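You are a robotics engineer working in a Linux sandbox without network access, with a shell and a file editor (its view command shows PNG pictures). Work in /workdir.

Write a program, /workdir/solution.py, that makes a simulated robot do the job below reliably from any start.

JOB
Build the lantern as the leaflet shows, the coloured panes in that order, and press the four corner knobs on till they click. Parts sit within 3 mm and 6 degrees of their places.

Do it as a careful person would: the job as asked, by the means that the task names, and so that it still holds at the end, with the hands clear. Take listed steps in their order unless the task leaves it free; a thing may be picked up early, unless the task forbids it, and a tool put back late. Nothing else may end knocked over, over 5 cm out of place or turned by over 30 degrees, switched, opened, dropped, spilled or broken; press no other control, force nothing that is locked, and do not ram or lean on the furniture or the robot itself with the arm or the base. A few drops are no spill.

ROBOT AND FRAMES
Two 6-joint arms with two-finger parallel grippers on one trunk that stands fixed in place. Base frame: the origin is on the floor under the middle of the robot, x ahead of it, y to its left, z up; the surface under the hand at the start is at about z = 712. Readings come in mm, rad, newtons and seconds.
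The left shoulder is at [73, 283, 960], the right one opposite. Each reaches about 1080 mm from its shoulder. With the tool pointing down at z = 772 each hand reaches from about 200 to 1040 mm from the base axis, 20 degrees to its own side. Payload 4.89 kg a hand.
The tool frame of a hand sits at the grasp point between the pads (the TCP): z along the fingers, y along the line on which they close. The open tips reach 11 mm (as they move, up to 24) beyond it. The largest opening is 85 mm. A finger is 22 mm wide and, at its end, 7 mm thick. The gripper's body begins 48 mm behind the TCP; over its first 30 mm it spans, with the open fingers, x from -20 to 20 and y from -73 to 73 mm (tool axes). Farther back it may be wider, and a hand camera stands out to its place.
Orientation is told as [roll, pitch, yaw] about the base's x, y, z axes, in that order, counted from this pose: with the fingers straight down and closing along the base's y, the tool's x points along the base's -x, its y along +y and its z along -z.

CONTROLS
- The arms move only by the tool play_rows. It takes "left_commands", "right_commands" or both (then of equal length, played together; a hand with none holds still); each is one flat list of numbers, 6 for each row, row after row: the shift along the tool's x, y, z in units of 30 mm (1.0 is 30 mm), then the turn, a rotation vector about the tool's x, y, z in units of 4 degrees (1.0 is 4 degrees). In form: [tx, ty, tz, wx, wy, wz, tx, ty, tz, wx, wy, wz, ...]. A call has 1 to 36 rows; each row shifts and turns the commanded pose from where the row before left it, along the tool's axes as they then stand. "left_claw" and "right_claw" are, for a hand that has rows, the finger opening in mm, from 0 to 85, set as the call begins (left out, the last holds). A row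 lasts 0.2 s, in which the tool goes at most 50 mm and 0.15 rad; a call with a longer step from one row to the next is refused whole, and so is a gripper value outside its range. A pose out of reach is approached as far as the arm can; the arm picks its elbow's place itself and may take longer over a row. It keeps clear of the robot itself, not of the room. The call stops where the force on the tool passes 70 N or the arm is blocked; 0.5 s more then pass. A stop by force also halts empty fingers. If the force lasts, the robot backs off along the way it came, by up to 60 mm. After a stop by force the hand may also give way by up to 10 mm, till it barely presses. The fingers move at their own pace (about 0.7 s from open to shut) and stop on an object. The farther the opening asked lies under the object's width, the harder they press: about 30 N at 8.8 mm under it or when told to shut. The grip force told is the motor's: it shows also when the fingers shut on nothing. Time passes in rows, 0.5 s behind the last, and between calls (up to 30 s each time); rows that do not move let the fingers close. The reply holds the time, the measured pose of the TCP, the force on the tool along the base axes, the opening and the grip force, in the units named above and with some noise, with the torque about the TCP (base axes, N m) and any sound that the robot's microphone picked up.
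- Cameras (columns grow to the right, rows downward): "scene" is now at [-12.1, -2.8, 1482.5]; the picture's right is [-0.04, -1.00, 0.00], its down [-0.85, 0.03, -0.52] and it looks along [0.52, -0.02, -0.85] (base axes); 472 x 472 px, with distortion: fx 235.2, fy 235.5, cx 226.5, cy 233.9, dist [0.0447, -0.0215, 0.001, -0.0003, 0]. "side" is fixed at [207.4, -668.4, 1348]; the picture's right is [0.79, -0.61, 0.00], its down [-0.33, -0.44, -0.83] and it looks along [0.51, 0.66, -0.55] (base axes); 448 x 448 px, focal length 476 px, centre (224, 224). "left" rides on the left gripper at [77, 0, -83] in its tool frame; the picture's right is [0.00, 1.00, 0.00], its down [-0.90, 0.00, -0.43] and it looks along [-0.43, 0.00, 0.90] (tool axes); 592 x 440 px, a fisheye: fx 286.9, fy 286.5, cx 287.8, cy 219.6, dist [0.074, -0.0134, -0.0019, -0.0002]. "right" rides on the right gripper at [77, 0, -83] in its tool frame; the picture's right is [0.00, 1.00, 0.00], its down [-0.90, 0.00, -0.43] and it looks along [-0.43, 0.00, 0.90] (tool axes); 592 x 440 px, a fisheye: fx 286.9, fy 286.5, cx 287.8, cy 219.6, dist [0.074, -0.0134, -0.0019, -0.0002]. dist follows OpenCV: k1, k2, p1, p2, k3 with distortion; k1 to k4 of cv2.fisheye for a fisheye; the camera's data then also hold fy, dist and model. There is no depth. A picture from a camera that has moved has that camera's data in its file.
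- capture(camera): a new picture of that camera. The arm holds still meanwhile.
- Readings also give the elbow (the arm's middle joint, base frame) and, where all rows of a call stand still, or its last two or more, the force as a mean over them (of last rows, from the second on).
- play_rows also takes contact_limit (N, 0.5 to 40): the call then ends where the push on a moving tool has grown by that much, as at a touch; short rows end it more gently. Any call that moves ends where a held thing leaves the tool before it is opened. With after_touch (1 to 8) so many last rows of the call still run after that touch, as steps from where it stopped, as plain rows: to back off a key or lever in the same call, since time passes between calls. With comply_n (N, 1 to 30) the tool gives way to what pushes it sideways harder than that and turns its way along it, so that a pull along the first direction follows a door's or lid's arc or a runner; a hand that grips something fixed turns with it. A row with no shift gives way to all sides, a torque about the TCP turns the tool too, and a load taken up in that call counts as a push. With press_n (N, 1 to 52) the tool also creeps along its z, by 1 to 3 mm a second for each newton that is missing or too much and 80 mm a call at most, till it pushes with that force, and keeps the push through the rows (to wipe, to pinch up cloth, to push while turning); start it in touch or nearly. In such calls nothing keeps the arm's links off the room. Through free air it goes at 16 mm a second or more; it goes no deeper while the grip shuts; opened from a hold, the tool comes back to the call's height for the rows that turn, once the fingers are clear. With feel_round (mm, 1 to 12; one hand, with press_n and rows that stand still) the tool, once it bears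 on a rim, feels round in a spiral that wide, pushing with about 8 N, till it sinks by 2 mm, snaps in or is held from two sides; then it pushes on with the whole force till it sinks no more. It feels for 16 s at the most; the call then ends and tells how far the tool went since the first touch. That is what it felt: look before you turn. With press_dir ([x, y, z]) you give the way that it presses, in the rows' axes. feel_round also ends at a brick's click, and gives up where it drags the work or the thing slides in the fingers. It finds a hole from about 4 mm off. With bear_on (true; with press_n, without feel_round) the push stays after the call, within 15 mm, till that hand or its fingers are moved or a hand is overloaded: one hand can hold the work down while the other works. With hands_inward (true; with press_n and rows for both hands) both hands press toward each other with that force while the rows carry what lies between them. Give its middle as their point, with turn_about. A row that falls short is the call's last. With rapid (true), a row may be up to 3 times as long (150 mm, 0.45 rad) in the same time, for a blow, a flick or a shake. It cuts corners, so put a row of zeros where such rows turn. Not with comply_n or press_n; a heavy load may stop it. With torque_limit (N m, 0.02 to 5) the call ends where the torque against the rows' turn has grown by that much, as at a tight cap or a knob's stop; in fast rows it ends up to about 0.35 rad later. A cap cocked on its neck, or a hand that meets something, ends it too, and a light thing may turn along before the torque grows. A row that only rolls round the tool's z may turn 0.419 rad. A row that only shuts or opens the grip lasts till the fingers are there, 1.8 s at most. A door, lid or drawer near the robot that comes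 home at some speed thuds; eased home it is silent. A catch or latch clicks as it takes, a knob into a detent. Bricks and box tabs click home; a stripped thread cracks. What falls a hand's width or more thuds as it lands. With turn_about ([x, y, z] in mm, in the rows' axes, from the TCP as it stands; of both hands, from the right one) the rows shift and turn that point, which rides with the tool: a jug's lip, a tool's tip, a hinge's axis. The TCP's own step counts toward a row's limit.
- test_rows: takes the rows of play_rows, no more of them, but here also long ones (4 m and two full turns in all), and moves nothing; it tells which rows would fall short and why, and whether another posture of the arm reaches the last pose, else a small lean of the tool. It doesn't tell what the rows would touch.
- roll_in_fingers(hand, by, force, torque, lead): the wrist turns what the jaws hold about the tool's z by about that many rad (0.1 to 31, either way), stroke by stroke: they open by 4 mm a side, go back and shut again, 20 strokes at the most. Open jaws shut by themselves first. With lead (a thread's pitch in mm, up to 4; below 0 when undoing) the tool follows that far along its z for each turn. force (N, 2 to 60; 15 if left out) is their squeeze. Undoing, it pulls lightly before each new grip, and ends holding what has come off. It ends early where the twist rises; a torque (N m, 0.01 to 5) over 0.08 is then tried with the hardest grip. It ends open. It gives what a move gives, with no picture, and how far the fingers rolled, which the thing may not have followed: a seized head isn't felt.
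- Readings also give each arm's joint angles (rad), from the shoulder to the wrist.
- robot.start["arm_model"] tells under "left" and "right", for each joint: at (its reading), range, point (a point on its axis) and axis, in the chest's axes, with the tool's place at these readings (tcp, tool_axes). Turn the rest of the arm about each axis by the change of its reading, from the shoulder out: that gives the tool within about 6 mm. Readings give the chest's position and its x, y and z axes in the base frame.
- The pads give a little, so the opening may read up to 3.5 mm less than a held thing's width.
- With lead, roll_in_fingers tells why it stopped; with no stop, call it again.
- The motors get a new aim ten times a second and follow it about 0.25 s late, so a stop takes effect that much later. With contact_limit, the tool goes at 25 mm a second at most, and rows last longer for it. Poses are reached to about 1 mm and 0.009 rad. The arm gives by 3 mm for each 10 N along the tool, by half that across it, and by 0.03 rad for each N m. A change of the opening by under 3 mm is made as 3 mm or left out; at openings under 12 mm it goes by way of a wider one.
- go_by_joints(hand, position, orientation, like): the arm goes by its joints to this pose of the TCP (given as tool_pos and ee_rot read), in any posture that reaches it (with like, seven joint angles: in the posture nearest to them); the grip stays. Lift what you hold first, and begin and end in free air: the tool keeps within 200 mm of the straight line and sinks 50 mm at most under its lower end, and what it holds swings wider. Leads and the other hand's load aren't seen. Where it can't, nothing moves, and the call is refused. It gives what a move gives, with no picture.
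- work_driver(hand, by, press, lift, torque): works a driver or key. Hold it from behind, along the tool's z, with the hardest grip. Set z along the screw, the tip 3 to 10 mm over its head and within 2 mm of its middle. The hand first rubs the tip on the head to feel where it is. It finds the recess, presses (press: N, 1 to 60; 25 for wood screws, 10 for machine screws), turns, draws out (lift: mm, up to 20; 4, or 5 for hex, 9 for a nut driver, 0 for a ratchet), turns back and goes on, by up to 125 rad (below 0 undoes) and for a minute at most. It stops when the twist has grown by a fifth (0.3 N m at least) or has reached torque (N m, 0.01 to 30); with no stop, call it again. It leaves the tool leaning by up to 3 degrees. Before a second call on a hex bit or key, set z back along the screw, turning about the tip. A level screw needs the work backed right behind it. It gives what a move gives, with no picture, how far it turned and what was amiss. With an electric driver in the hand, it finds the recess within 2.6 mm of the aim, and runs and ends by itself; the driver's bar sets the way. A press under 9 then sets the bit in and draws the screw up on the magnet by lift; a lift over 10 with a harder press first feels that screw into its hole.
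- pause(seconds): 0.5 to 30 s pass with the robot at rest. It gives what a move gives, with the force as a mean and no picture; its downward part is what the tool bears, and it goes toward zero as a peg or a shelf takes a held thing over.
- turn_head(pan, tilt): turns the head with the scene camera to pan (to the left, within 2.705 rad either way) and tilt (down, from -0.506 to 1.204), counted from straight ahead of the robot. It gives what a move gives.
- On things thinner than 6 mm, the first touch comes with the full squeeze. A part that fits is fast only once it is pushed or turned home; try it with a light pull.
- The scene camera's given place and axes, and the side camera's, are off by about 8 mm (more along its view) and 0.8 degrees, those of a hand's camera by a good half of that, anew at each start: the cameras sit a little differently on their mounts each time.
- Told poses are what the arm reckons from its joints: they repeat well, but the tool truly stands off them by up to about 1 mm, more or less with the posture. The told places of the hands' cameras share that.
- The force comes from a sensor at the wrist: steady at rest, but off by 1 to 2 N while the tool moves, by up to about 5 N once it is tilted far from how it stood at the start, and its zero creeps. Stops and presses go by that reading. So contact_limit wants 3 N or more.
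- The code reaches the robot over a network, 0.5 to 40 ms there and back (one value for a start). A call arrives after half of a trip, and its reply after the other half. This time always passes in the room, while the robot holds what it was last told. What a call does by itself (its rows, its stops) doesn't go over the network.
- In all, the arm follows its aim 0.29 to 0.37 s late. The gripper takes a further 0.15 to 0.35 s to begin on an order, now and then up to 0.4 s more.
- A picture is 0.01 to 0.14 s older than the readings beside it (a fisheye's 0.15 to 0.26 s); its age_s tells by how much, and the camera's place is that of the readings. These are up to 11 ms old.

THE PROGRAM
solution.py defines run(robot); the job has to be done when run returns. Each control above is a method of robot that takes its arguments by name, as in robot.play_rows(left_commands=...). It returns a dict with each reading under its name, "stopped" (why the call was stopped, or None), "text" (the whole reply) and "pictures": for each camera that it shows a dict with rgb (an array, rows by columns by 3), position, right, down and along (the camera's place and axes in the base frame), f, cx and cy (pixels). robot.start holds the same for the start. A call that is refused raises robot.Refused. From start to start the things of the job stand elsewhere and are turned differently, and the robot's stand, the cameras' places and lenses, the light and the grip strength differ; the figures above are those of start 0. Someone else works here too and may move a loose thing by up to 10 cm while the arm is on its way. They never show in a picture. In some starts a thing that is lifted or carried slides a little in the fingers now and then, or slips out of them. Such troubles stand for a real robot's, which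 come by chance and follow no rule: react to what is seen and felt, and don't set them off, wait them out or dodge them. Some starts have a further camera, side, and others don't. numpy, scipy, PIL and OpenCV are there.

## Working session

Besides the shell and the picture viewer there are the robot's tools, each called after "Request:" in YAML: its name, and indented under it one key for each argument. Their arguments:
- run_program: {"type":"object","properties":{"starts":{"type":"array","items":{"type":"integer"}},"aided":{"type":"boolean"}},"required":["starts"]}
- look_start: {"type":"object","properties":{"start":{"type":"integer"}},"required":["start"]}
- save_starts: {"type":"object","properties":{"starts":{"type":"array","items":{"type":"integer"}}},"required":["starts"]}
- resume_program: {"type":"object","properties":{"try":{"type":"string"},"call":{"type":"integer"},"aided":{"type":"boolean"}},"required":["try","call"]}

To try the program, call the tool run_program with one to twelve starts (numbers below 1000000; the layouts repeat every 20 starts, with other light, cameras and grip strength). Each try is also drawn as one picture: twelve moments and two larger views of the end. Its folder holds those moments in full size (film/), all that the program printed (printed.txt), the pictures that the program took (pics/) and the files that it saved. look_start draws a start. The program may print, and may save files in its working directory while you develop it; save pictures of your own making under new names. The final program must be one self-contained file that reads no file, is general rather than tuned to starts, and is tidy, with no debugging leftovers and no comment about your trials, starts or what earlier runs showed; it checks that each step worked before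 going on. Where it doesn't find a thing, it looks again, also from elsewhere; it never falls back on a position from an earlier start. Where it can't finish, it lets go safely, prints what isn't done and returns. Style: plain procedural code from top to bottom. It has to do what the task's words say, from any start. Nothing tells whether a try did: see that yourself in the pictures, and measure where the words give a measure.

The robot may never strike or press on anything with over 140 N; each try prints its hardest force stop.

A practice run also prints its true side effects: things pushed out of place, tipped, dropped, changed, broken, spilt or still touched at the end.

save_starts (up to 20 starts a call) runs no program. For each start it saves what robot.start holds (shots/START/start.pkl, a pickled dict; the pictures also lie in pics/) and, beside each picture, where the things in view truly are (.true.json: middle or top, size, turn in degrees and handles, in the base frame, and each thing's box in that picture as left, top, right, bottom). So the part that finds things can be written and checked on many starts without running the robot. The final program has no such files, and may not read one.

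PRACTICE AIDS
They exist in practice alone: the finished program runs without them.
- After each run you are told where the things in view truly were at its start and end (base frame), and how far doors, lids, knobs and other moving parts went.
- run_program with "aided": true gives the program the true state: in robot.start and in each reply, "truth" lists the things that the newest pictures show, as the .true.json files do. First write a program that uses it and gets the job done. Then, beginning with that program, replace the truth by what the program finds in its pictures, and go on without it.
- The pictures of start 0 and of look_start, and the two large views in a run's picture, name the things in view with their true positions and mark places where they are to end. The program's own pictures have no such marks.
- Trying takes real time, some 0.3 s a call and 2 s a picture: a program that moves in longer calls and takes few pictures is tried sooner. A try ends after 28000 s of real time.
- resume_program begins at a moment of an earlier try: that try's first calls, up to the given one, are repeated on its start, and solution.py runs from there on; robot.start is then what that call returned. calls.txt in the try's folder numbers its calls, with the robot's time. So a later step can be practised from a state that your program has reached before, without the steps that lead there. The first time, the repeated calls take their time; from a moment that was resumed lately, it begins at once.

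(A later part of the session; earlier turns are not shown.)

Request:
run_program:
  starts: [221,222,224,227,228,229,234,236]
  aided: true

```text
start 221: the program ran to its end; ended at 1138 s after 579 calls; force stops 0; side effects: none; picture: runs/072_start221/film.png
truly, at the start (base frame, mm): grooved lantern post middle [825.0, 280.0, 778.0], turned -90.0 degrees; grooved lantern post middle [825.0, 210.0, 778.0], turned -90.0 degrees; grooved lantern post middle [750.0, 280.0, 778.0], turned 0.0 degrees; grooved lantern post middle [750.0, 210.0, 778.0], turned 0.0 degrees; red resin pane middle [829.0, -355.0, 763.0], turned -90.0 degrees; yellow resin pane middle [759.0, -220.0, 763.0], turned -90.0 degrees; green resin pane middle [829.0, -220.0, 763.0], turned -90.0 degrees; blue resin pane middle [759.0, -355.0, 763.0], turned -90.0 degrees; battery tea light middle [674.0, 60.0, 736.0], turned 113.0 degrees; lantern top frame middle [640.0, -220.0, 730.0], turned -90.0 degrees; copper lantern roof middle [561.0, -432.0, 742.0], turned 109.0 degrees; corner knob middle [688.0, 345.0, 722.0], turned 148.0 degrees; corner knob middle [654.0, 8.0, 728.0], turned 59.0 degrees; corner knob middle [706.0, 158.0, 728.0], turned 29.0 degrees; corner knob middle [590.0, -21.0, 728.0], turned -2.0 degrees; lantern base middle [755.0, -50.0, 726.0], turned -90.0 degrees
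truly, at the end (base frame, mm): grooved lantern post middle [802.0, -98.0, 782.0], turned -90.0 degrees; grooved lantern post middle [707.0, -98.0, 782.0], turned 180.0 degrees; grooved lantern post middle [802.0, -4.0, 782.0], turned -1.0 degrees; grooved lantern post middle [708.0, -3.0, 782.0], turned 89.0 degrees; red resin pane middle [707.0, -51.0, 779.0], turned -90.0 degrees; yellow resin pane middle [754.0, -98.0, 779.0], turned 180.0 degrees; green resin pane middle [801.0, -52.0, 779.0], turned 90.0 degrees; blue resin pane middle [754.0, -4.0, 779.0], turned -180.0 degrees; battery tea light middle [755.0, -51.0, 747.0], turned 39.0 degrees; lantern top frame middle [640.0, -220.0, 730.0], turned -90.0 degrees; copper lantern roof middle [560.0, -433.0, 742.0], turned 109.0 degrees; corner knob middle [688.0, 345.0, 722.0], turned 148.0 degrees; corner knob middle [654.0, 8.0, 728.0], turned 59.0 degrees; corner knob middle [706.0, 158.0, 728.0], turned 29.0 degrees; corner knob middle [590.0, -21.0, 728.0], turned -2.0 degrees; lantern base middle [755.0, -51.0, 726.0], turned -90.0 degrees
truly, parts that move: left desk unit top drawer slides from 0 (shut) to 313 (open) mm: 0 at the start, 0 to 0 on the way, 0 at the end
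Stopped: test done
Not built in: 1 x frame, 1 x roof, 4 x knob

start 222: the program ran to its end; ended at 2862 s after 835 calls; force stops 0; side effects: none; picture: runs/072_start222/film.png
truly, at the start (base frame, mm): grooved lantern post middle [775.0, 180.0, 778.0], turned -90.0 degrees; grooved lantern post middle [775.0, 110.0, 778.0], turned -90.0 degrees; grooved lantern post middle [700.0, 180.0, 778.0], turned 0.0 degrees; grooved lantern post middle [700.0, 110.0, 778.0], turned 0.0 degrees; red resin pane middle [779.0, -455.0, 763.0], turned -90.0 degrees; yellow resin pane middle [709.0, -320.0, 763.0], turned -90.0 degrees; green resin pane middle [779.0, -320.0, 763.0], turned -90.0 degrees; blue resin pane middle [709.0, -455.0, 763.0], turned -90.0 degrees; battery tea light middle [600.0, 208.0, 736.0], turned 41.0 degrees; lantern top frame middle [590.0, -320.0, 730.0], turned -90.0 degrees; copper lantern roof middle [569.0, -471.0, 744.0], turned -172.0 degrees; corner knob middle [657.0, 15.0, 728.0], turned 179.0 degrees; corner knob middle [533.0, 206.0, 728.0], turned -37.0 degrees; corner knob middle [700.0, -22.0, 728.0], turned 68.0 degrees; corner knob middle [628.0, 105.0, 728.0], turned 46.0 degrees; lantern base middle [705.0, -150.0, 726.0], turned -90.0 degrees
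truly, at the end (base frame, mm): grooved lantern post middle [658.0, -197.0, 782.0], turned -180.0 degrees; grooved lantern post middle [752.0, -103.0, 782.0], turned 1.0 degrees; grooved lantern post middle [658.0, -103.0, 782.0], turned 90.0 degrees; grooved lantern post middle [752.0, -197.0, 782.0], turned -90.0 degrees; red resin pane middle [782.0, -455.0, 763.0], turned -90.0 degrees; yellow resin pane middle [708.0, -320.0, 763.0], turned -90.0 degrees; green resin pane middle [779.0, -320.0, 763.0], turned -90.0 degrees; blue resin pane middle [769.0, -431.0, 762.0], turned -102.0 degrees; battery tea light middle [704.0, -151.0, 747.0], turned -5.0 degrees; lantern top frame middle [590.0, -320.0, 730.0], turned -90.0 degrees; copper lantern roof middle [569.0, -471.0, 744.0], turned -172.0 degrees; corner knob middle [657.0, 15.0, 728.0], turned 179.0 degrees; corner knob middle [533.0, 206.0, 728.0], turned -37.0 degrees; corner knob middle [700.0, -22.0, 728.0], turned 68.0 degrees; corner knob middle [628.0, 105.0, 728.0], turned 46.0 degrees; lantern base middle [705.0, -150.0, 726.0], turned -90.0 degrees
truly, parts that move: left desk unit top drawer slides from 0 (shut) to 313 (open) mm: 0 at the start, 0 to 0 on the way, 0 at the end
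Stopped: no blue pane is to be seen
Not built in: 1 x frame, 1 x blue pane, 1 x green pane, 1 x yellow pane, 1 x red pane, 1 x roof, 4 x knob

start 224: the program ran to its end; ended at 647 s after 344 calls; force stops 0; side effects: none; picture: runs/072_start224/film.png
truly, at the start (base frame, mm): grooved lantern post middle [675.0, 280.0, 778.0], turned -90.0 degrees; grooved lantern post middle [675.0, 210.0, 778.0], turned -90.0 degrees; grooved lantern post middle [600.0, 280.0, 778.0], turned 0.0 degrees; grooved lantern post middle [600.0, 210.0, 778.0], turned 0.0 degrees; red resin pane middle [679.0, -355.0, 763.0], turned -90.0 degrees; yellow resin pane middle [609.0, -220.0, 763.0], turned -90.0 degrees; green resin pane middle [679.0, -220.0, 763.0], turned -90.0 degrees; blue resin pane middle [609.0, -355.0, 763.0], turned -90.0 degrees; battery tea light middle [437.0, 12.0, 736.0], turned 96.0 degrees; lantern top frame middle [490.0, -220.0, 730.0], turned -90.0 degrees; copper lantern roof middle [443.0, -100.0, 744.0], turned 93.0 degrees; corner knob middle [413.0, 327.0, 722.0], turned 60.0 degrees; corner knob middle [597.0, 325.0, 728.0], turned 45.0 degrees; corner knob middle [718.0, 219.0, 722.0], turned 96.0 degrees; corner knob middle [549.0, 203.0, 728.0], turned 112.0 degrees; twine roll middle [923.0, -161.0, 1034.0], turned -90.0 degrees
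truly, at the end (base frame, mm): grooved lantern post middle [652.0, -97.0, 782.0], turned -90.0 degrees; grooved lantern post middle [558.0, -97.0, 782.0], turned -180.0 degrees; grooved lantern post middle [652.0, -3.0, 782.0], turned -1.0 degrees; grooved lantern post middle [558.0, -2.0, 782.0], turned 90.0 degrees; red resin pane middle [557.0, -49.0, 779.0], turned -90.0 degrees; yellow resin pane middle [604.0, -97.0, 779.0], turned 0.0 degrees; green resin pane middle [651.0, -51.0, 779.0], turned -90.0 degrees; blue resin pane middle [604.0, -2.0, 779.0], turned 180.0 degrees; battery tea light middle [604.0, -50.0, 747.0], turned 44.0 degrees; lantern top frame middle [490.0, -220.0, 730.0], turned -90.0 degrees; copper lantern roof middle [443.0, -100.0, 744.0], turned 93.0 degrees; corner knob middle [413.0, 327.0, 722.0], turned 60.0 degrees; corner knob middle [597.0, 325.0, 728.0], turned 45.0 degrees; corner knob middle [718.0, 219.0, 722.0], turned 96.0 degrees; corner knob middle [549.0, 203.0, 728.0], turned 112.0 degrees; lantern base middle [605.0, -50.0, 726.0], turned -90.0 degrees
Stopped: test done
Not built in: 1 x frame, 1 x roof, 4 x knob

start 227: the program ran to its end; ended at 1019 s after 530 calls; force stops 0; side effects: none; picture: runs/072_start227/film.png
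truly, at the start (base frame, mm): grooved lantern post middle [725.0, 230.0, 778.0], turned -90.0 degrees; grooved lantern post middle [725.0, 160.0, 778.0], turned -90.0 degrees; grooved lantern post middle [650.0, 230.0, 778.0], turned 0.0 degrees; grooved lantern post middle [650.0, 160.0, 778.0], turned 0.0 degrees; red resin pane middle [729.0, -405.0, 763.0], turned -90.0 degrees; yellow resin pane middle [659.0, -270.0, 763.0], turned -90.0 degrees; green resin pane middle [729.0, -270.0, 763.0], turned -90.0 degrees; blue resin pane middle [659.0, -405.0, 763.0], turned -90.0 degrees; battery tea light middle [648.0, 288.0, 734.0], turned 128.0 degrees; lantern top frame middle [540.0, -270.0, 730.0], turned -90.0 degrees; copper lantern roof middle [585.0, -456.0, 744.0], turned -83.0 degrees; corner knob middle [720.0, 111.0, 728.0], turned 151.0 degrees; corner knob middle [578.0, 190.0, 728.0], turned 161.0 degrees; corner knob middle [684.0, 227.0, 728.0], turned 98.0 degrees; corner knob middle [723.0, 274.0, 728.0], turned 159.0 degrees; felt pen middle [963.0, 186.0, 1010.0], turned -100.0 degrees
truly, at the end (base frame, mm): grooved lantern post middle [608.0, -146.0, 782.0], turned 180.0 degrees; grooved lantern post middle [702.0, -147.0, 782.0], turned -90.0 degrees; grooved lantern post middle [703.0, -52.0, 782.0], turned 0.0 degrees; grooved lantern post middle [608.0, -52.0, 782.0], turned 91.0 degrees; red resin pane middle [608.0, -100.0, 779.0], turned -90.0 degrees; yellow resin pane middle [656.0, -146.0, 779.0], turned 0.0 degrees; green resin pane middle [703.0, -100.0, 779.0], turned -90.0 degrees; blue resin pane middle [655.0, -52.0, 779.0], turned -180.0 degrees; battery tea light middle [655.0, -100.0, 747.0], turned -145.0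 degrees; lantern top frame middle [539.0, -268.0, 730.0], turned -92.0 degrees; copper lantern roof middle [585.0, -456.0, 744.0], turned -83.0 degrees; corner knob middle [720.0, 111.0, 728.0], turned 151.0 degrees; corner knob middle [578.0, 190.0, 728.0], turned 161.0 degrees; corner knob middle [684.0, 227.0, 728.0], turned 98.0 degrees; corner knob middle [723.0, 274.0, 728.0], turned 159.0 degrees; lantern base middle [655.0, -99.0, 726.0], turned -90.0 degrees
truly, parts that move: left desk unit top drawer slides from 0 (shut) to 313 (open) mm: 0 at the start, 0 to 0 on the way, 0 at the end
Stopped: test done
Not built in: 1 x frame, 1 x roof, 4 x knob

start 228: the program ran to its end; ended at 921 s after 424 calls; force stops 0; side effects: none; picture: runs/072_start228/film.png
truly, at the start (base frame, mm): grooved lantern post middle [825.0, 180.0, 778.0], turned -90.0 degrees; grooved lantern post middle [825.0, 110.0, 778.0], turned -90.0 degrees; grooved lantern post middle [750.0, 180.0, 778.0], turned 0.0 degrees; grooved lantern post middle [750.0, 110.0, 778.0], turned 0.0 degrees; red resin pane middle [829.0, -455.0, 763.0], turned -90.0 degrees; yellow resin pane middle [759.0, -320.0, 763.0], turned -90.0 degrees; green resin pane middle [829.0, -320.0, 763.0], turned -90.0 degrees; blue resin pane middle [759.0, -455.0, 763.0], turned -90.0 degrees; battery tea light middle [692.0, 47.0, 736.0], turned 135.0 degrees; lantern top frame middle [640.0, -320.0, 730.0], turned -90.0 degrees; copper lantern roof middle [593.0, -201.0, 744.0], turned -94.0 degrees; corner knob middle [563.0, 147.0, 722.0], turned -27.0 degrees; corner knob middle [645.0, -111.0, 728.0], turned -107.0 degrees; corner knob middle [730.0, -49.0, 728.0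], turned 66.0 degrees; corner knob middle [643.0, -17.0, 728.0], turned -103.0 degrees; lantern base middle [755.0, -150.0, 726.0], turned -90.0 degrees
truly, at the end (base frame, mm): grooved lantern post middle [708.0, -197.0, 782.0], turned -180.0 degrees; grooved lantern post middle [708.0, -103.0, 782.0], turned 90.0 degrees; grooved lantern post middle [802.0, -102.0, 782.0], turned 0.0 degrees; grooved lantern post middle [803.0, -197.0, 782.0], turned -90.0 degrees; red resin pane middle [708.0, -151.0, 779.0], turned 91.0 degrees; yellow resin pane middle [754.0, -197.0, 779.0], turned -180.0 degrees; green resin pane middle [802.0, -148.0, 779.0], turned 90.0 degrees; blue resin pane middle [754.0, -102.0, 779.0], turned 1.0 degrees; battery tea light middle [755.0, -150.0, 747.0], turned 102.0 degrees; lantern top frame middle [640.0, -320.0, 730.0], turned -90.0 degrees; copper lantern roof middle [593.0, -201.0, 744.0], turned -94.0 degrees; corner knob middle [563.0, 147.0, 722.0], turned -27.0 degrees; corner knob middle [645.0, -111.0, 728.0], turned -107.0 degrees; corner knob middle [730.0, -49.0, 728.0], turned 66.0 degrees; corner knob middle [643.0, -17.0, 728.0], turned -103.0 degrees; lantern base middle [755.0, -150.0, 726.0], turned -90.0 degrees
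truly, parts that move: left desk unit top drawer slides from 0 (shut) to 313 (open) mm: 0 at the start, 0 to 0 on the way, 0 at the end
Stopped: test done
Not built in: 1 x frame, 1 x roof, 4 x knob

start 229: the program ran to its end; ended at 1073 s after 341 calls; force stops 0; side effects: none; picture: runs/072_start229/film.png
truly, at the start (base frame, mm): grooved lantern post middle [825.0, 230.0, 778.0], turned -90.0 degrees; grooved lantern post middle [825.0, 160.0, 778.0], turned -90.0 degrees; grooved lantern post middle [750.0, 230.0, 778.0], turned 0.0 degrees; grooved lantern post middle [750.0, 160.0, 778.0], turned 0.0 degrees; red resin pane middle [829.0, -405.0, 763.0], turned -90.0 degrees; yellow resin pane middle [759.0, -270.0, 763.0], turned -90.0 degrees; green resin pane middle [829.0, -270.0, 763.0], turned -90.0 degrees; blue resin pane middle [759.0, -405.0, 763.0], turned -90.0 degrees; battery tea light middle [715.0, 274.0, 736.0], turned -173.0 degrees; lantern top frame middle [640.0, -270.0, 730.0], turned -90.0 degrees; copper lantern roof middle [685.0, -390.0, 744.0], turned -7.0 degrees; corner knob middle [869.0, 221.0, 722.0], turned 13.0 degrees; corner knob middle [564.0, -115.0, 722.0], turned 35.0 degrees; corner knob middle [640.0, 195.0, 728.0], turned -36.0 degrees; corner knob middle [745.0, -199.0, 728.0], turned 83.0 degrees; lantern base middle [755.0, -100.0, 726.0], turned -90.0 degrees
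truly, at the end (base frame, mm): grooved lantern post middle [807.0, -150.0, 784.0], turned -90.0 degrees; grooved lantern post middle [708.0, -147.0, 782.0], turned -180.0 degrees; grooved lantern post middle [802.0, -52.0, 782.0], turned 0.0 degrees; grooved lantern post middle [707.0, -53.0, 782.0], turned 90.0 degrees; red resin pane middle [829.0, -405.0, 763.0], turned -90.0 degrees; yellow resin pane middle [759.0, -270.0, 763.0], turned -90.0 degrees; green resin pane middle [829.0, -270.0, 763.0], turned -90.0 degrees; blue resin pane middle [776.0, -150.0, 775.0], turned -110.0 degrees; battery tea light middle [754.0, -99.0, 747.0], turned -157.0 degrees; lantern top frame middle [640.0, -270.0, 730.0], turned -90.0 degrees; copper lantern roof middle [685.0, -390.0, 744.0], turned -6.0 degrees; corner knob middle [869.0, 221.0, 722.0], turned 13.0 degrees; corner knob middle [564.0, -115.0, 722.0], turned 35.0 degrees; corner knob middle [640.0, 195.0, 728.0], turned -36.0 degrees; corner knob middle [745.0, -199.0, 728.0], turned 83.0 degrees; lantern base middle [755.0, -100.0, 726.0], turned -90.0 degrees
truly, parts that move: left desk unit top drawer slides from 0 (shut) to 313 (open) mm: 0 at the start, 0 to 0 on the way, 0 at the end
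Stopped: a blue pane would not go into its place
Not built in: 1 x frame, 1 x blue pane, 1 x green pane, 1 x yellow pane, 1 x red pane, 1 x roof, 4 x knob

start 234: the program ran to its end; ended at 523 s after 302 calls; force stops 0; side effects: none; picture: runs/072_start234/film.png
truly, at the start (base frame, mm): grooved lantern post middle [675.0, 280.0, 778.0], turned -90.0 degrees; grooved lantern post middle [675.0, 210.0, 778.0], turned -90.0 degrees; grooved lantern post middle [600.0, 280.0, 778.0], turned 0.0 degrees; grooved lantern post middle [600.0, 210.0, 778.0], turned 0.0 degrees; red resin pane middle [679.0, -355.0, 763.0], turned -90.0 degrees; yellow resin pane middle [609.0, -220.0, 763.0], turned -90.0 degrees; green resin pane middle [679.0, -220.0, 763.0], turned -90.0 degrees; blue resin pane middle [609.0, -355.0, 763.0], turned -90.0 degrees; battery tea light middle [532.0, 141.0, 736.0], turned 18.0 degrees; lantern top frame middle [490.0, -220.0, 730.0], turned -90.0 degrees; copper lantern roof middle [428.0, -353.0, 744.0], turned 179.0 degrees; corner knob middle [572.0, 326.0, 728.0], turned 62.0 degrees; corner knob middle [622.0, 326.0, 728.0], turned 104.0 degrees; corner knob middle [599.0, 59.0, 728.0], turned -132.0 degrees; corner knob middle [441.0, 297.0, 728.0], turned 65.0 degrees; twine roll middle [923.0, -161.0, 1034.0], turned -90.0 degrees
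truly, at the end (base frame, mm): grooved lantern post middle [557.0, -97.0, 782.0], turned 179.0 degrees; grooved lantern post middle [651.0, -98.0, 782.0], turned -90.0 degrees; grooved lantern post middle [652.0, -3.0, 782.0], turned 0.0 degrees; grooved lantern post middle [558.0, -3.0, 782.0], turned 91.0 degrees; red resin pane middle [557.0, -51.0, 779.0], turned -90.0 degrees; yellow resin pane middle [604.0, -98.0, 779.0], turned 0.0 degrees; green resin pane middle [652.0, -50.0, 779.0], turned -90.0 degrees; blue resin pane middle [604.0, -3.0, 779.0], turned 180.0 degrees; battery tea light middle [604.0, -50.0, 747.0], turned -23.0 degrees; lantern top frame middle [490.0, -220.0, 730.0], turned -90.0 degrees; copper lantern roof middle [428.0, -353.0, 744.0], turned 179.0 degrees; corner knob middle [572.0, 326.0, 728.0], turned 62.0 degrees; corner knob middle [622.0, 326.0, 728.0], turned 104.0 degrees; corner knob middle [599.0, 59.0, 728.0], turned -132.0 degrees; corner knob middle [441.0, 297.0, 728.0], turned 65.0 degrees; lantern base middle [604.0, -50.0, 726.0], turned -90.0 degrees
Stopped: test done
Not built in: 1 x frame, 1 x roof, 4 x knob

start 236: the program ran to its end; ended at 923 s after 451 calls; force stops 0; side effects: none; picture: runs/072_start236/film.png
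truly, at the start (base frame, mm): grooved lantern post middle [725.0, 180.0, 778.0], turned -90.0 degrees; grooved lantern post middle [725.0, 110.0, 778.0], turned -90.0 degrees; grooved lantern post middle [650.0, 180.0, 778.0], turned 0.0 degrees; grooved lantern post middle [650.0, 110.0, 778.0], turned 0.0 degrees; red resin pane middle [729.0, -455.0, 763.0], turned -90.0 degrees; yellow resin pane middle [659.0, -320.0, 763.0], turned -90.0 degrees; green resin pane middle [729.0, -320.0, 763.0], turned -90.0 degrees; blue resin pane middle [659.0, -455.0, 763.0], turned -90.0 degrees; battery tea light middle [541.0, 246.0, 733.0], turned -178.0 degrees; lantern top frame middle [540.0, -320.0, 730.0], turned -90.0 degrees; copper lantern roof middle [493.0, -186.0, 744.0], turned -91.0 degrees; corner knob middle [665.0, 72.0, 728.0], turned -77.0 degrees; corner knob middle [561.0, -141.0, 728.0], turned 155.0 degrees; corner knob middle [615.0, 203.0, 728.0], turned -162.0 degrees; corner knob middle [648.0, 32.0, 728.0], turned -71.0 degrees; felt pen middle [963.0, 136.0, 1010.0], turned -100.0 degrees
truly, at the end (base frame, mm): grooved lantern post middle [608.0, -197.0, 782.0], turned -180.0 degrees; grooved lantern post middle [702.0, -197.0, 782.0], turned -91.0 degrees; grooved lantern post middle [702.0, -103.0, 782.0], turned 0.0 degrees; grooved lantern post middle [608.0, -103.0, 782.0], turned 90.0 degrees; red resin pane middle [607.0, -149.0, 779.0], turned 90.0 degrees; yellow resin pane middle [655.0, -196.0, 779.0], turned -180.0 degrees; green resin pane middle [702.0, -150.0, 779.0], turned -90.0 degrees; blue resin pane middle [654.0, -103.0, 779.0], turned -179.0 degrees; battery tea light middle [654.0, -150.0, 747.0], turned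 97.0 degrees; lantern top frame middle [540.0, -320.0, 730.0], turned -90.0 degrees; copper lantern roof middle [493.0, -186.0, 744.0], turned -91.0 degrees; corner knob middle [665.0, 72.0, 728.0], turned -77.0 degrees; corner knob middle [561.0, -141.0, 728.0], turned 155.0 degrees; corner knob middle [615.0, 203.0, 728.0], turned -162.0 degrees; corner knob middle [648.0, 32.0, 728.0], turned -71.0 degrees; lantern base middle [655.0, -150.0, 726.0], turned -90.0 degrees
truly, parts that move: left desk unit top drawer slides from 0 (shut) to 313 (open) mm: 0 at the start, 0 to 0 on the way, 0 at the end
Stopped: test done
Not built in: 1 x frame, 1 x roof, 4 x knob
```

```bash
cd /workdir && python3 dev/final.py solution.py | grep -v shadows; cp solution.py dev/final_v5.py; for s in 221 222 224 227 228 229 234 236; do echo "== $s"; grep -E "DROPPED|LOST|NOWAY|shove |relay|room|UNFIN|MARK (blue|green|yellow|red)" runs/072_start$s/log.txt | cut -c1-130 | head -14; done
```

```text
unused top: {'_', 'run'}
2189 lines; over 120: 0 over 130: 0 max 120
== 221
[179] DROPPED blue pane [ 757.  -175.   855.3    0.2    0.    44.1] B [754.7 -49.5]
[181] LOST blue pane 0.0
[242] DROPPED blue pane [755.5 -67.4 858.7   0.2   0.1  17.2] B [754.7 -49.5]
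[244] LOST blue pane 0.0
[313] MARK blue t 635.6 cpu 190
[327] DROPPED green pane [ 829.8 -219.5  851.1    0.1   -0.5   90.2] B [754.7 -50. ]
[329] LOST green pane 0.0
[530] MARK green t 1051.2 cpu 297
[556] MARK yellow t 1095.5 cpu 302
[579] MARK red t 1137.8 cpu 307
[579] UNFINISHED test done
== 222
[183] DROPPED blue pane [ 707.6 -244.9  856.4   -0.4   -0.2  142.8] B [ 705.6 -149.9]
[185] LOST blue pane 0.0
[285] DROPPED blue pane [ 708.1 -295.5  856.    -0.3   -0.7  130.2] B [ 705.6 -149.9]
[287] LOST blue pane 0.0
[459] NOWAY blue pane [ 782.5 -430.7  803.7  163.1   -0.3  -92.7]
[618] relay blue pane [550.  -45.1 767.5 -90.   88.4   0. ]
[835] UNFINISHED no blue pane is to be seen
== 224
[188] DROPPED blue pane [ 608.1 -354.2  850.3    0.1   -0.4   89.7] B [605. -50.]
[190] LOST blue pane 0.0
[209] DROPPED blue pane [ 608.7 -356.   820.1   -0.    -0.3   89.2] B [605. -50.]
[211] LOST blue pane 0.0
[241] MARK blue t 436.6 cpu 71
[254] DROPPED green pane [ 679.6 -218.3  852.5    0.1   -0.4   89.4] B [604.7 -50.5]
[256] LOST green pane 0.0
[287] MARK green t 544.4 cpu 110
[318] MARK yellow t 600.4 cpu 112
[344] MARK red t 647.4 cpu 115
[344] UNFINISHED test done
== 227
[149] LOST post 0.0
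[270] DROPPED blue pane [ 660.5 -404.9  778.8   -0.2    0.4   90.5] B [ 655.7 -100. ]
[272] LOST blue pane 0.0
[304] MARK blue t 565.9 cpu 112
[329] MARK green t 605.9 cpu 114
[342] DROPPED yellow pane [ 656.2 -176.2  856.3   -0.2    0.1   22.9] B [656.  -99.3]
[344] LOST yellow pane 0.0
[405] DROPPED yellow pane [ 655.9 -203.   856.5    0.    -0.1   20.6] B [656.  -99.3]
[407] LOST yellow pane 0.0
[415] relay yellow pane [530.3  75.1 726.7  90.    0.3  90. ]
[505] MARK yellow t 977.5 cpu 216
[530] MARK red t 1019.1 cpu 218
[530] UNFINISHED test done
== 228
[188] MARK blue t 343.8 cpu 56
[202] DROPPED green pane [ 828.  -310.5  853.2    0.2   -0.1   90. ] B [ 755.2 -150.9]
[204] LOST green pane 0.0
[223] DROPPED green pane [ 830.6 -314.5  743.4    0.    -0.2   89.8] B [ 755.2 -150.9]
[225] LOST green pane 2.7
[245] DROPPED green pane [ 810.4 -204.   856.7    0.1   -0.1   89.9] B [ 755.2 -150.9]
[247] LOST green pane 0.0
[261] NOWAY green pane [ 777.2 -251.8  758.4   94.7   55.9    5.5]
[267] relay green pane [602.6  35.2 761.5  90.   57.1 150. ]
[275] relay green pane [602.6  35.2 761.9  90.   58.3 150. ]
[374] MARK green t 831.1 cpu 253
[400] MARK yellow t 875.1 cpu 257
[424] MARK red t 921.3 cpu 262
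[424] UNFINISHED test done
== 229
[199] DROPPED blue pane [ 756.2 -154.4  856.4    0.     0.1   26.2] B [ 754.5 -100.9]
[201] LOST blue pane 0.0
[341] UNFINISHED a blue pane would not go into its place
== 234
[187] DROPPED blue pane [ 609.3 -353.8  776.6    0.2    0.1   89.9] B [604.  -49.5]
[189] LOST blue pane 0.0
[219] MARK blue t 380.7 cpu 64
[244] MARK green t 421.9 cpu 68
[270] MARK yellow t 470.1 cpu 72
[302] MARK red t 522.7 cpu 76
[302] UNFINISHED test done
== 236
[177] DROPPED blue pane [ 659.3 -454.8  852.7    0.2    0.1   90.7] B [ 654.8 -150.1]
[179] LOST blue pane 0.0
[198] DROPPED blue pane [ 657.7 -338.5  854.1    0.2    0.1  119.4] B [ 654.8 -150.1]
[200] LOST blue pane 0.0
[214] relay blue pane [485.5   2.1 767.2  90.   80.7 120. ]
[286] DROPPED blue pane [ 659.  -454.   840.1    0.1    0.2   90.8] B [ 654.8 -150.1]
[288] LOST blue pane 0.0
[375] MARK blue t 790.9 cpu 222
[400] MARK green t 833.4 cpu 226
[425] MARK yellow t 875.2 cpu 229
[451] MARK red t 923.0 cpu 232
[451] UNFINISHED test done
```

View /workdir/runs/072_start222/film.png

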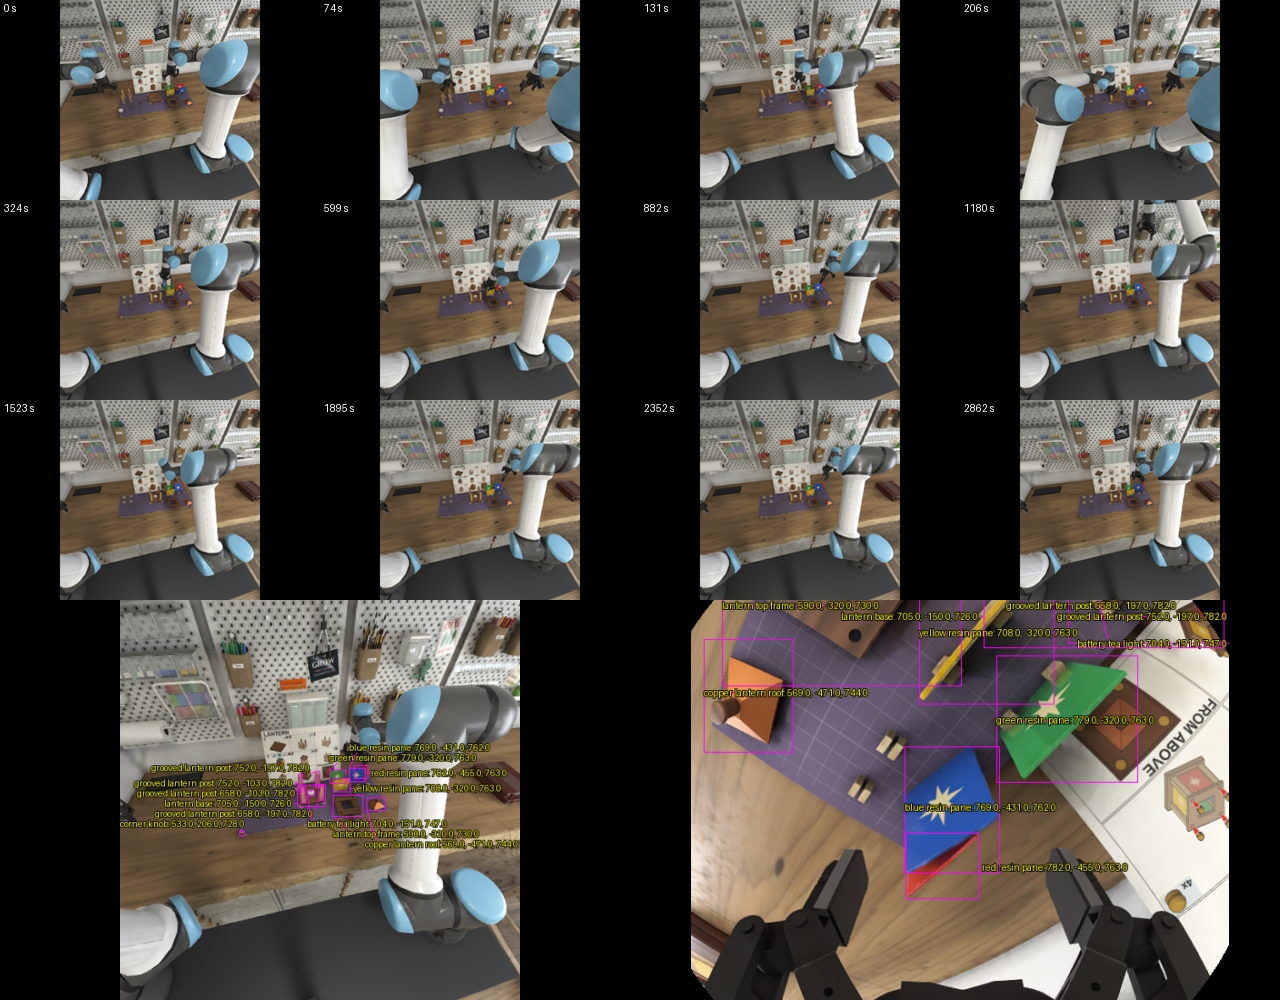

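Request:
save_starts:
  starts: [0]

```text
shots/0: start.pkl, pics/000_scene.true.json, pics/000_right.true.json, pics/000_left.true.json, pics/000_side.true.json
```

```bash
cd /workdir; awk -F'[][]' '$2>=285' runs/072_start222/log.txt | grep -v -E "probe|straddle|stray|lantern" | cut -c1-170 | head -70; echo; awk -F'[][]' '$2>=199' runs/072_start229/log.txt | grep -v -E "probe|straddle|lantern" | cut -c1-170 | head -30
```

```text
[285] DROPPED blue pane [ 708.1 -295.5  856.    -0.3   -0.7  130.2] B [ 705.6 -149.9]
[287] LOST blue pane 0.0
[375] found blue pane 0.47 [ 767.9 -429.7  718.     2.4   -0.1   78.4]
[375] TRUE blue pane [769.0, -430.0, 761.0] -93.0 163 EST [ 769.75 -430.15  762.95]
[375]    tilt 2.38
[375] AGAIN blue pane
[383] found blue pane 0.39 [ 777.5 -385.1  811.2  162.2  -12.4   94. ]
[410] found blue pane 0.78 [ 782.5 -431.5  804.2  163.4    0.6  -93.1]
[410] TRUE blue pane [769.0, -430.0, 761.0] -93.0 163 EST [ 769.73 -430.37  761.11]
[410]    tilt 163.4
[410] AGAIN blue pane
[410] take blue pane right 37.5 [ 786.6 -384.1  809.7   22.8   42.7  103. ] -> [ 710.5 -499.6  812.9    0.    45.6  -90.1]
[412]   !! stopped in row 6 (right hand): the arm was blocked; the commanded pose is now the measured one {'the right forearm leant on something, up to 36 N': ''}
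[412] MISS right [ 10.12  19.32  17.84 -42.43 -44.74 125.8 ] stopped in row 6 (right hand): the arm was blocked; the commanded pose is now the measured one
[459] found blue pane 0.79 [ 782.5 -430.7  803.7  163.1   -0.3  -92.7]
[459] TRUE blue pane [769.0, -430.0, 761.0] -93.0 163 EST [ 769.47 -430.33  760.6 ]
[459]    tilt 163.14
[459] AGAIN blue pane
[459] NOWAY blue pane [ 782.5 -430.7  803.7  163.1   -0.3  -92.7]
[489] found blue pane 0.38 [ 789.3 -432.9  764.3  -85.5   82.1    7.4]
[489] TRUE blue pane [769.0, -430.0, 761.0] -93.0 163 EST [ 786.95 -387.91  764.78]
[489]    tilt 89.38
[489] AGAIN blue pane
[489] take blue pane right 28.8 [ 779.6 -375.5  813.1   -9.6   34.6   87.4] -> [ 710.5 -500.6  776.     0.   -54.4   89.9]
[491]  loose blue pane [0.4, 0.46] [ 789.4 -439.7  764.8  -90.7   82.8    2.7] 90.09
[494]  loose blue pane [0.46, 0.43] [ 788.6 -439.1  765.1  -82.    83.4   11.1] 89.09
[497]  gripped 5.2 35.0 [-0.81 -0.67  2.2 ] -0.17 1.56
[525] found blue pane 0.4 [ 792.  -354.   742.    13.    33.9  -80.4]
[591] found blue pane 0.51 [ 780.  -428.4  717.6    1.4   -0.7   89.7]
[591] TRUE blue pane [774.0, -430.0, 763.0] -92.0 170 EST [ 781.08 -428.96  762.63]
[591]    tilt 1.56
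[591] AGAIN blue pane
[618] found blue pane 0.49 [ 784.4 -364.6  763.6 -136.4   87.7  131. ]
[618] TRUE blue pane [774.0, -430.0, 763.0] -92.0 170 EST [ 782.43 -409.55  762.31]
[618]    tilt 91.68
[618] AGAIN blue pane
[618] relay blue pane [550.  -45.1 767.5 -90.   88.4   0. ]
[618] take blue pane right 17.4 [ 784.9 -377.5  800.2    1.6    0.    87.5] -> [549.  -33.3 804.5   1.6   1.7 -90. ]
[620]  loose blue pane [0.58, 0.48] [ 783.1 -365.8  760.6  -83.7   87.5 -175.4] 89.73
[623]  loose blue pane [0.56, 0.4] [ 783.2 -365.8  760.6  -80.7   87.3 -172.6] 89.57
[626]  gripped 0.0 29.4 [-0.13 -0.56  1.21] 0.46 0.57
[733] AGAIN blue pane
[835] UNFINISHED no blue pane is to be seen

[199] DROPPED blue pane [ 756.2 -154.4  856.4    0.     0.1   26.2] B [ 754.5 -100.9]
[200]   !! None {'heard': 'thud'}
[201] LOST blue pane 0.0
[209]   stray blue pane [ 752.9 -155.9] [39.26 28.51] 0.25 [ 738.7 -138.3  915.5  179.5   -0.2   78.7] 179.52
[209]   stray blue pane [ 791.9 -143.7] [46.27 43.49] 0.82 [ 757.9 -144.7  732.9  -24.7   -0.6 -110.2] 24.75
[209] found blue pane 0.82 [ 757.9 -144.7  732.9  -24.7   -0.6 -110.2]
[209] TRUE blue pane [776.0, -150.0, 775.0] -110.0 25 EST [ 775.76 -150.79  773.72]
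[209]    tilt 24.75
[209] AGAIN blue pane
[215]   stray blue pane [ 761.4 -103.1] [27.25 19.34] 0.22 [ 724.6 -165.6  887.8   94.7   71.6  159.2] 91.49
[215]   stray blue pane [ 789.2 -146.1] [50.42 30.75] 0.79 [ 758.6 -143.6  733.7  -24.4    0.2 -110.5] 24.36
[215] found blue pane 0.79 [ 758.6 -143.6  733.7  -24.4    0.2 -110.5]
[215] TRUE blue pane [776.0, -150.0, 775.0] -110.0 25 EST [ 775.93 -150.19  774.68]
[215]    tilt 24.36
[215] AGAIN blue pane
[221]   stray blue pane [768.6 -98.4] [25.03 18.39] 0.27 [ 789.6 -181.6  868.9   48.9   67.9  166.9] 75.69
[221]   stray blue pane [ 787.5 -146.9] [50.04 29.68] 0.69 [ 760.9 -144.9  731.9  -21.8    0.2 -109. ] 21.79
[221] found blue pane 0.69 [ 760.9 -144.9  731.9  -21.8    0.2 -109. ]
[221] TRUE blue pane [776.0, -150.0, 775.0] -110.0 25 EST [ 776.7  -150.43  773.67]
[221]    tilt 21.79
[221] AGAIN blue pane
[227]   stray blue pane [769.8 -97.4] [24.76 18.31] 0.28 [ 790.  -148.2  921.6  162.3   15.8  -65.4] 156.44
[227]   stray blue pane [ 787.8 -147.3] [49.63 30.23] 0.68 [ 763.2 -145.6  731.7  -20.8   -0.1 -110.9] 20.83
[227] found blue pane 0.68 [ 763.2 -145.6  731.7  -20.8   -0.1 -110.9]
[227] TRUE blue pane [776.0, -150.0, 775.0] -110.0 25 EST [ 778.22 -151.23  773.73]
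[227]    tilt 20.83
[227] AGAIN blue pane
[233]   stray blue pane [ 742.9 -109.2] [34.2  18.39] 0.17 [ 731.4 -136.1  839.1   16.8   -4.4   82.6] 17.31
[233]   stray blue pane [ 778.8 -146.3] [47.16 27.9 ] 0.81 [ 758.2 -143.3  733.   -24.6    0.1 -110.4] 24.6
[233] found blue pane 0.81 [ 758.2 -143.3  733.   -24.6    0.1 -110.4]
```

```bash
cd /workdir && grep -n "def has_fallen" -A8 src/*.py; grep -n "TIPPED" src/*.py | head; grep -n "^TIPPED" -A5 src/50_find.py; cat src/40_motion.py; ls runs/072_start229 | sed -n '1,200p' | grep blue | head -8;  ls runs/072_start222 | grep -E "k(3[0-9][0-9]|4[01][0-9])_"
```

```text
src/20_shapes.py:212:def has_fallen(part):
src/20_shapes.py-213-    return tilt_of(part.pose) > 30 and part.kind != "frame"
src/20_shapes.py-214-
src/20_shapes.py-215-
src/20_shapes.py-216-def fingertip(width):
src/20_shapes.py-217-    """How far the tips reach beyond the grasp point at an opening."""
src/20_shapes.py-218-    return np.sqrt(57.15 ** 2 - (min(width, 85) / 2 - 5) ** 2) - 32.1
src/20_shapes.py-219-
src/20_shapes.py-220-
src/50_find.py:32:TIPPED = {"post": ((90, 78, 102, 55, 35, 18), 6), "pane": ((90, 76, 62, 48, 34, 17), 6),
src/50_find.py:188:    angles, step = TIPPED[kind]
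src/70_handle.py:475:    if relay(part, clear_places(part, tipped_to(part, TIPPED[part.kind][0][0])), goals):
32:TIPPED = {"post": ((90, 78, 102, 55, 35, 18), 6), "pane": ((90, 76, 62, 48, 34, 17), 6),
33-          "frame": ((0, 10, 20, 35, 50, 68), 6), "knob": ((86, 107, 151, 175), 12),
34-          "light": ((90, 135, 20), 12), "roof": ((119, 100, 45, 20), 6)}
35-KIT = {"base": 1, "frame": 1, "blue pane": 1, "green pane": 1, "yellow pane": 1, "red pane": 1,
36-       "post": 4, "roof": 1, "light": 1, "knob": 4}
37-ROUND = ("knob", "light")
# ---------------------------------------------------------------- moving the arms

def tool_of(hand):
    """The measured pose of a hand."""
    roll, pitch, yaw = np.degrees(world.reply[hand + "_ee_rot"])
    return pose(world.reply[hand + "_tool_pos"], yaw, pitch, roll) @ TOOL_DOWN


def width_of(hand):
    return world.reply[hand + "_width"]


def force_on(hand):
    return np.array(world.reply.get(hand + "_mean force", world.reply[hand + "_ft_force"]), float)


def bearing(hand, point):
    """The direction from a hand's shoulder to a point."""
    x, y = np.asarray(point)[:2] - world.shoulder[hand][:2]
    return np.degrees(np.arctan2(y, x))


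def wrist_joints(hand, tool):
    """Where the three joints of the wrist lie for a pose, from the hand to the forearm; None if they cannot turn so."""
    wrist = tool[:3, 3] - WRIST_TO_TOOL * tool[:3, 2]
    x, y, _ = wrist - world.shoulder[hand]
    side = 1 if hand == "left" else -1
    heading = np.arctan2(y, x) + side * np.arcsin(min(1, WRIST_OFFSET / np.hypot(x, y)))
    across = np.array([-np.sin(heading), np.cos(heading), 0])
    link = unit(np.cross(tool[:3, 2], across))
    if -tool[:3, 0] @ link < np.cos(np.radians(WRIST_ROLL)) or abs(across @ tool[:3, 2]) > 0.8:
        return None
    return np.cumsum([wrist, -WRIST_LINK * link, side * WRIST_OFFSET * across], axis=0)


def stretch(hand, tool):
    """The distance that upper arm and forearm must span for a pose; infinite if the wrist would meet the robot."""
    joints = wrist_joints(hand, tool)
    if joints is None or joints[:, 0].min() < TRUNK_ROOM:
        return np.inf
    if any(np.hypot(*(joints[0] - shoulder)[:2]) < SHOULDER_ROOM for shoulder in world.shoulder.values()):
        return np.inf
    return float(np.linalg.norm(joints[-1] - world.shoulder[hand]))


def keeps_falling_short(hand, tool):
    """Whether an arm has more than once failed to reach much the same pose."""
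    return sum(apart(tool, missed) < 60 and np.linalg.norm(step_between(tool, missed)[3:]) < np.radians(15)
               for other, missed in world.misses if other == hand) > 1


def path(start, goal, step):
    """Poses along a straight line. The hand turns by way of straight ahead, never round the back."""
    swing = yaw_of(goal) - yaw_of(start)
    lean = step_between(start, pose(yaw=-swing) @ goal)[3:]
    way = goal[:3, 3] - start[:3, 3]
    turn = abs(np.radians(swing)) + np.linalg.norm(lean)
    count = max(1, int(np.ceil(max(np.linalg.norm(way) / step, turn / 0.13))))
    poses = []
    for share in np.linspace(0, 1, count + 1):
        poses.append(pose(yaw=share * swing) @ start @ small_move(np.r_[0, 0, 0, share * lean]))
        poses[-1][:3, 3] = start[:3, 3] + share * way
    return poses


def move(hand, goal, step=40.0, claw=None, rest=0, **options):
    """Moves a hand in a straight line; tells whether it got there without being stopped."""
    poses = path(world.aim[hand], goal, step)
    rows = [step_between(a, b) / ROW_UNITS for a, b in zip(poses, poses[1:])] + [np.zeros(6)] * rest
    if claw is not None:
        options[hand + "_claw"] = float(claw)
    for chunk in np.array_split(np.array(rows), -(-len(rows) // 36)):
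        world.reply = world.robot.play_rows(**{hand + "_commands": chunk.ravel().tolist()}, **options)
        world.sounds += world.reply.get("heard", "") + " "
        if world.reply["stopped"]:
            break
    tool = tool_of(hand)
    miss = step_between(goal, tool)
    turned_short = np.linalg.norm(miss[3:]) > np.radians(1.5)
    arrived = not world.reply["stopped"] and np.linalg.norm(miss[:3]) < 4 and not turned_short
    world.aim[hand] = (tool if turned_short else goal).copy()
    astray = np.abs(tool[:3, 3] - goal[:3, 3]) > 1.0
    world.aim[hand][:3, 3] = np.where(astray, tool[:3, 3], goal[:3, 3])
    return arrived


def go(hand, goal, step=40.0, **options):
    """Moves through free air, and makes up for what a fast move falls short."""
    arrived = move(hand, goal, step, **options) or (not world.reply["stopped"] and move(hand, goal, 10, rest=2))
    if not arrived: note('MISS', hand, D(goal, tool_of(hand)), world.reply['stopped'])
    if world.reply["stopped"] and "left the tool" not in world.reply["stopped"]:
        world.bumps += 1
        if world.bumps > 2:
            raise Unfinished("an arm keeps meeting something unseen")
    if not arrived and not world.reply["stopped"]:
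        world.misses.append((hand, goal))
    return arrived


def set_claw(hand, opening, rest=3):
    move(hand, world.aim[hand], claw=opening, rest=rest)
    return width_of(hand)


k190_blue_pane_h.pkl
k193_blue_pane_g.pkl
k209_blue_pane_i0.pkl
k209_blue_pane_i1.pkl
k209_blue_pane_i2.pkl
k215_blue_pane_i0.pkl
k215_blue_pane_i1.pkl
k215_blue_pane_i2.pkl
k304_blue_pane_o0.pkl
k304_blue_pane_o1.pkl
k304_blue_pane_o2.pkl
k304_blue_pane_o3.pkl
k312_blue_pane_i0.pkl
k312_blue_pane_i1.pkl
k312_blue_pane_i2.pkl
k318_blue_pane_i0.pkl
k318_blue_pane_i1.pkl
k318_blue_pane_i2.pkl
k327_blue_pane_o0.pkl
k327_blue_pane_o1.pkl
k327_blue_pane_o2.pkl
k327_blue_pane_o3.pkl
k334_blue_pane_i0.pkl
k334_blue_pane_i1.pkl
k334_blue_pane_i2.pkl
k340_blue_pane_i0.pkl
k340_blue_pane_i1.pkl
k340_blue_pane_i2.pkl
k350_blue_pane_o0.pkl
k350_blue_pane_o1.pkl
k350_blue_pane_o2.pkl
k350_blue_pane_o3.pkl
k358_blue_pane_i0.pkl
k358_blue_pane_i1.pkl
k358_blue_pane_i2.pkl
k364_blue_pane_i0.pkl
k364_blue_pane_i1.pkl
k364_blue_pane_i2.pkl
k375_blue_pane_o0.pkl
k375_blue_pane_o1.pkl
k375_blue_pane_o2.pkl
k375_blue_pane_o3.pkl
k383_blue_pane_i0.pkl
k383_blue_pane_i1.pkl
k383_blue_pane_i2.pkl
k389_blue_pane_i0.pkl
k389_blue_pane_i1.pkl
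k389_blue_pane_i2.pkl
k401_blue_pane_o0.pkl
k401_blue_pane_o1.pkl
k401_blue_pane_o2.pkl
k401_blue_pane_o3.pkl
k410_blue_pane_i0.pkl
k410_blue_pane_i1.pkl
k410_blue_pane_i2.pkl
k418_blue_pane_i0.pkl
k418_blue_pane_i1.pkl
k418_blue_pane_i2.pkl
```

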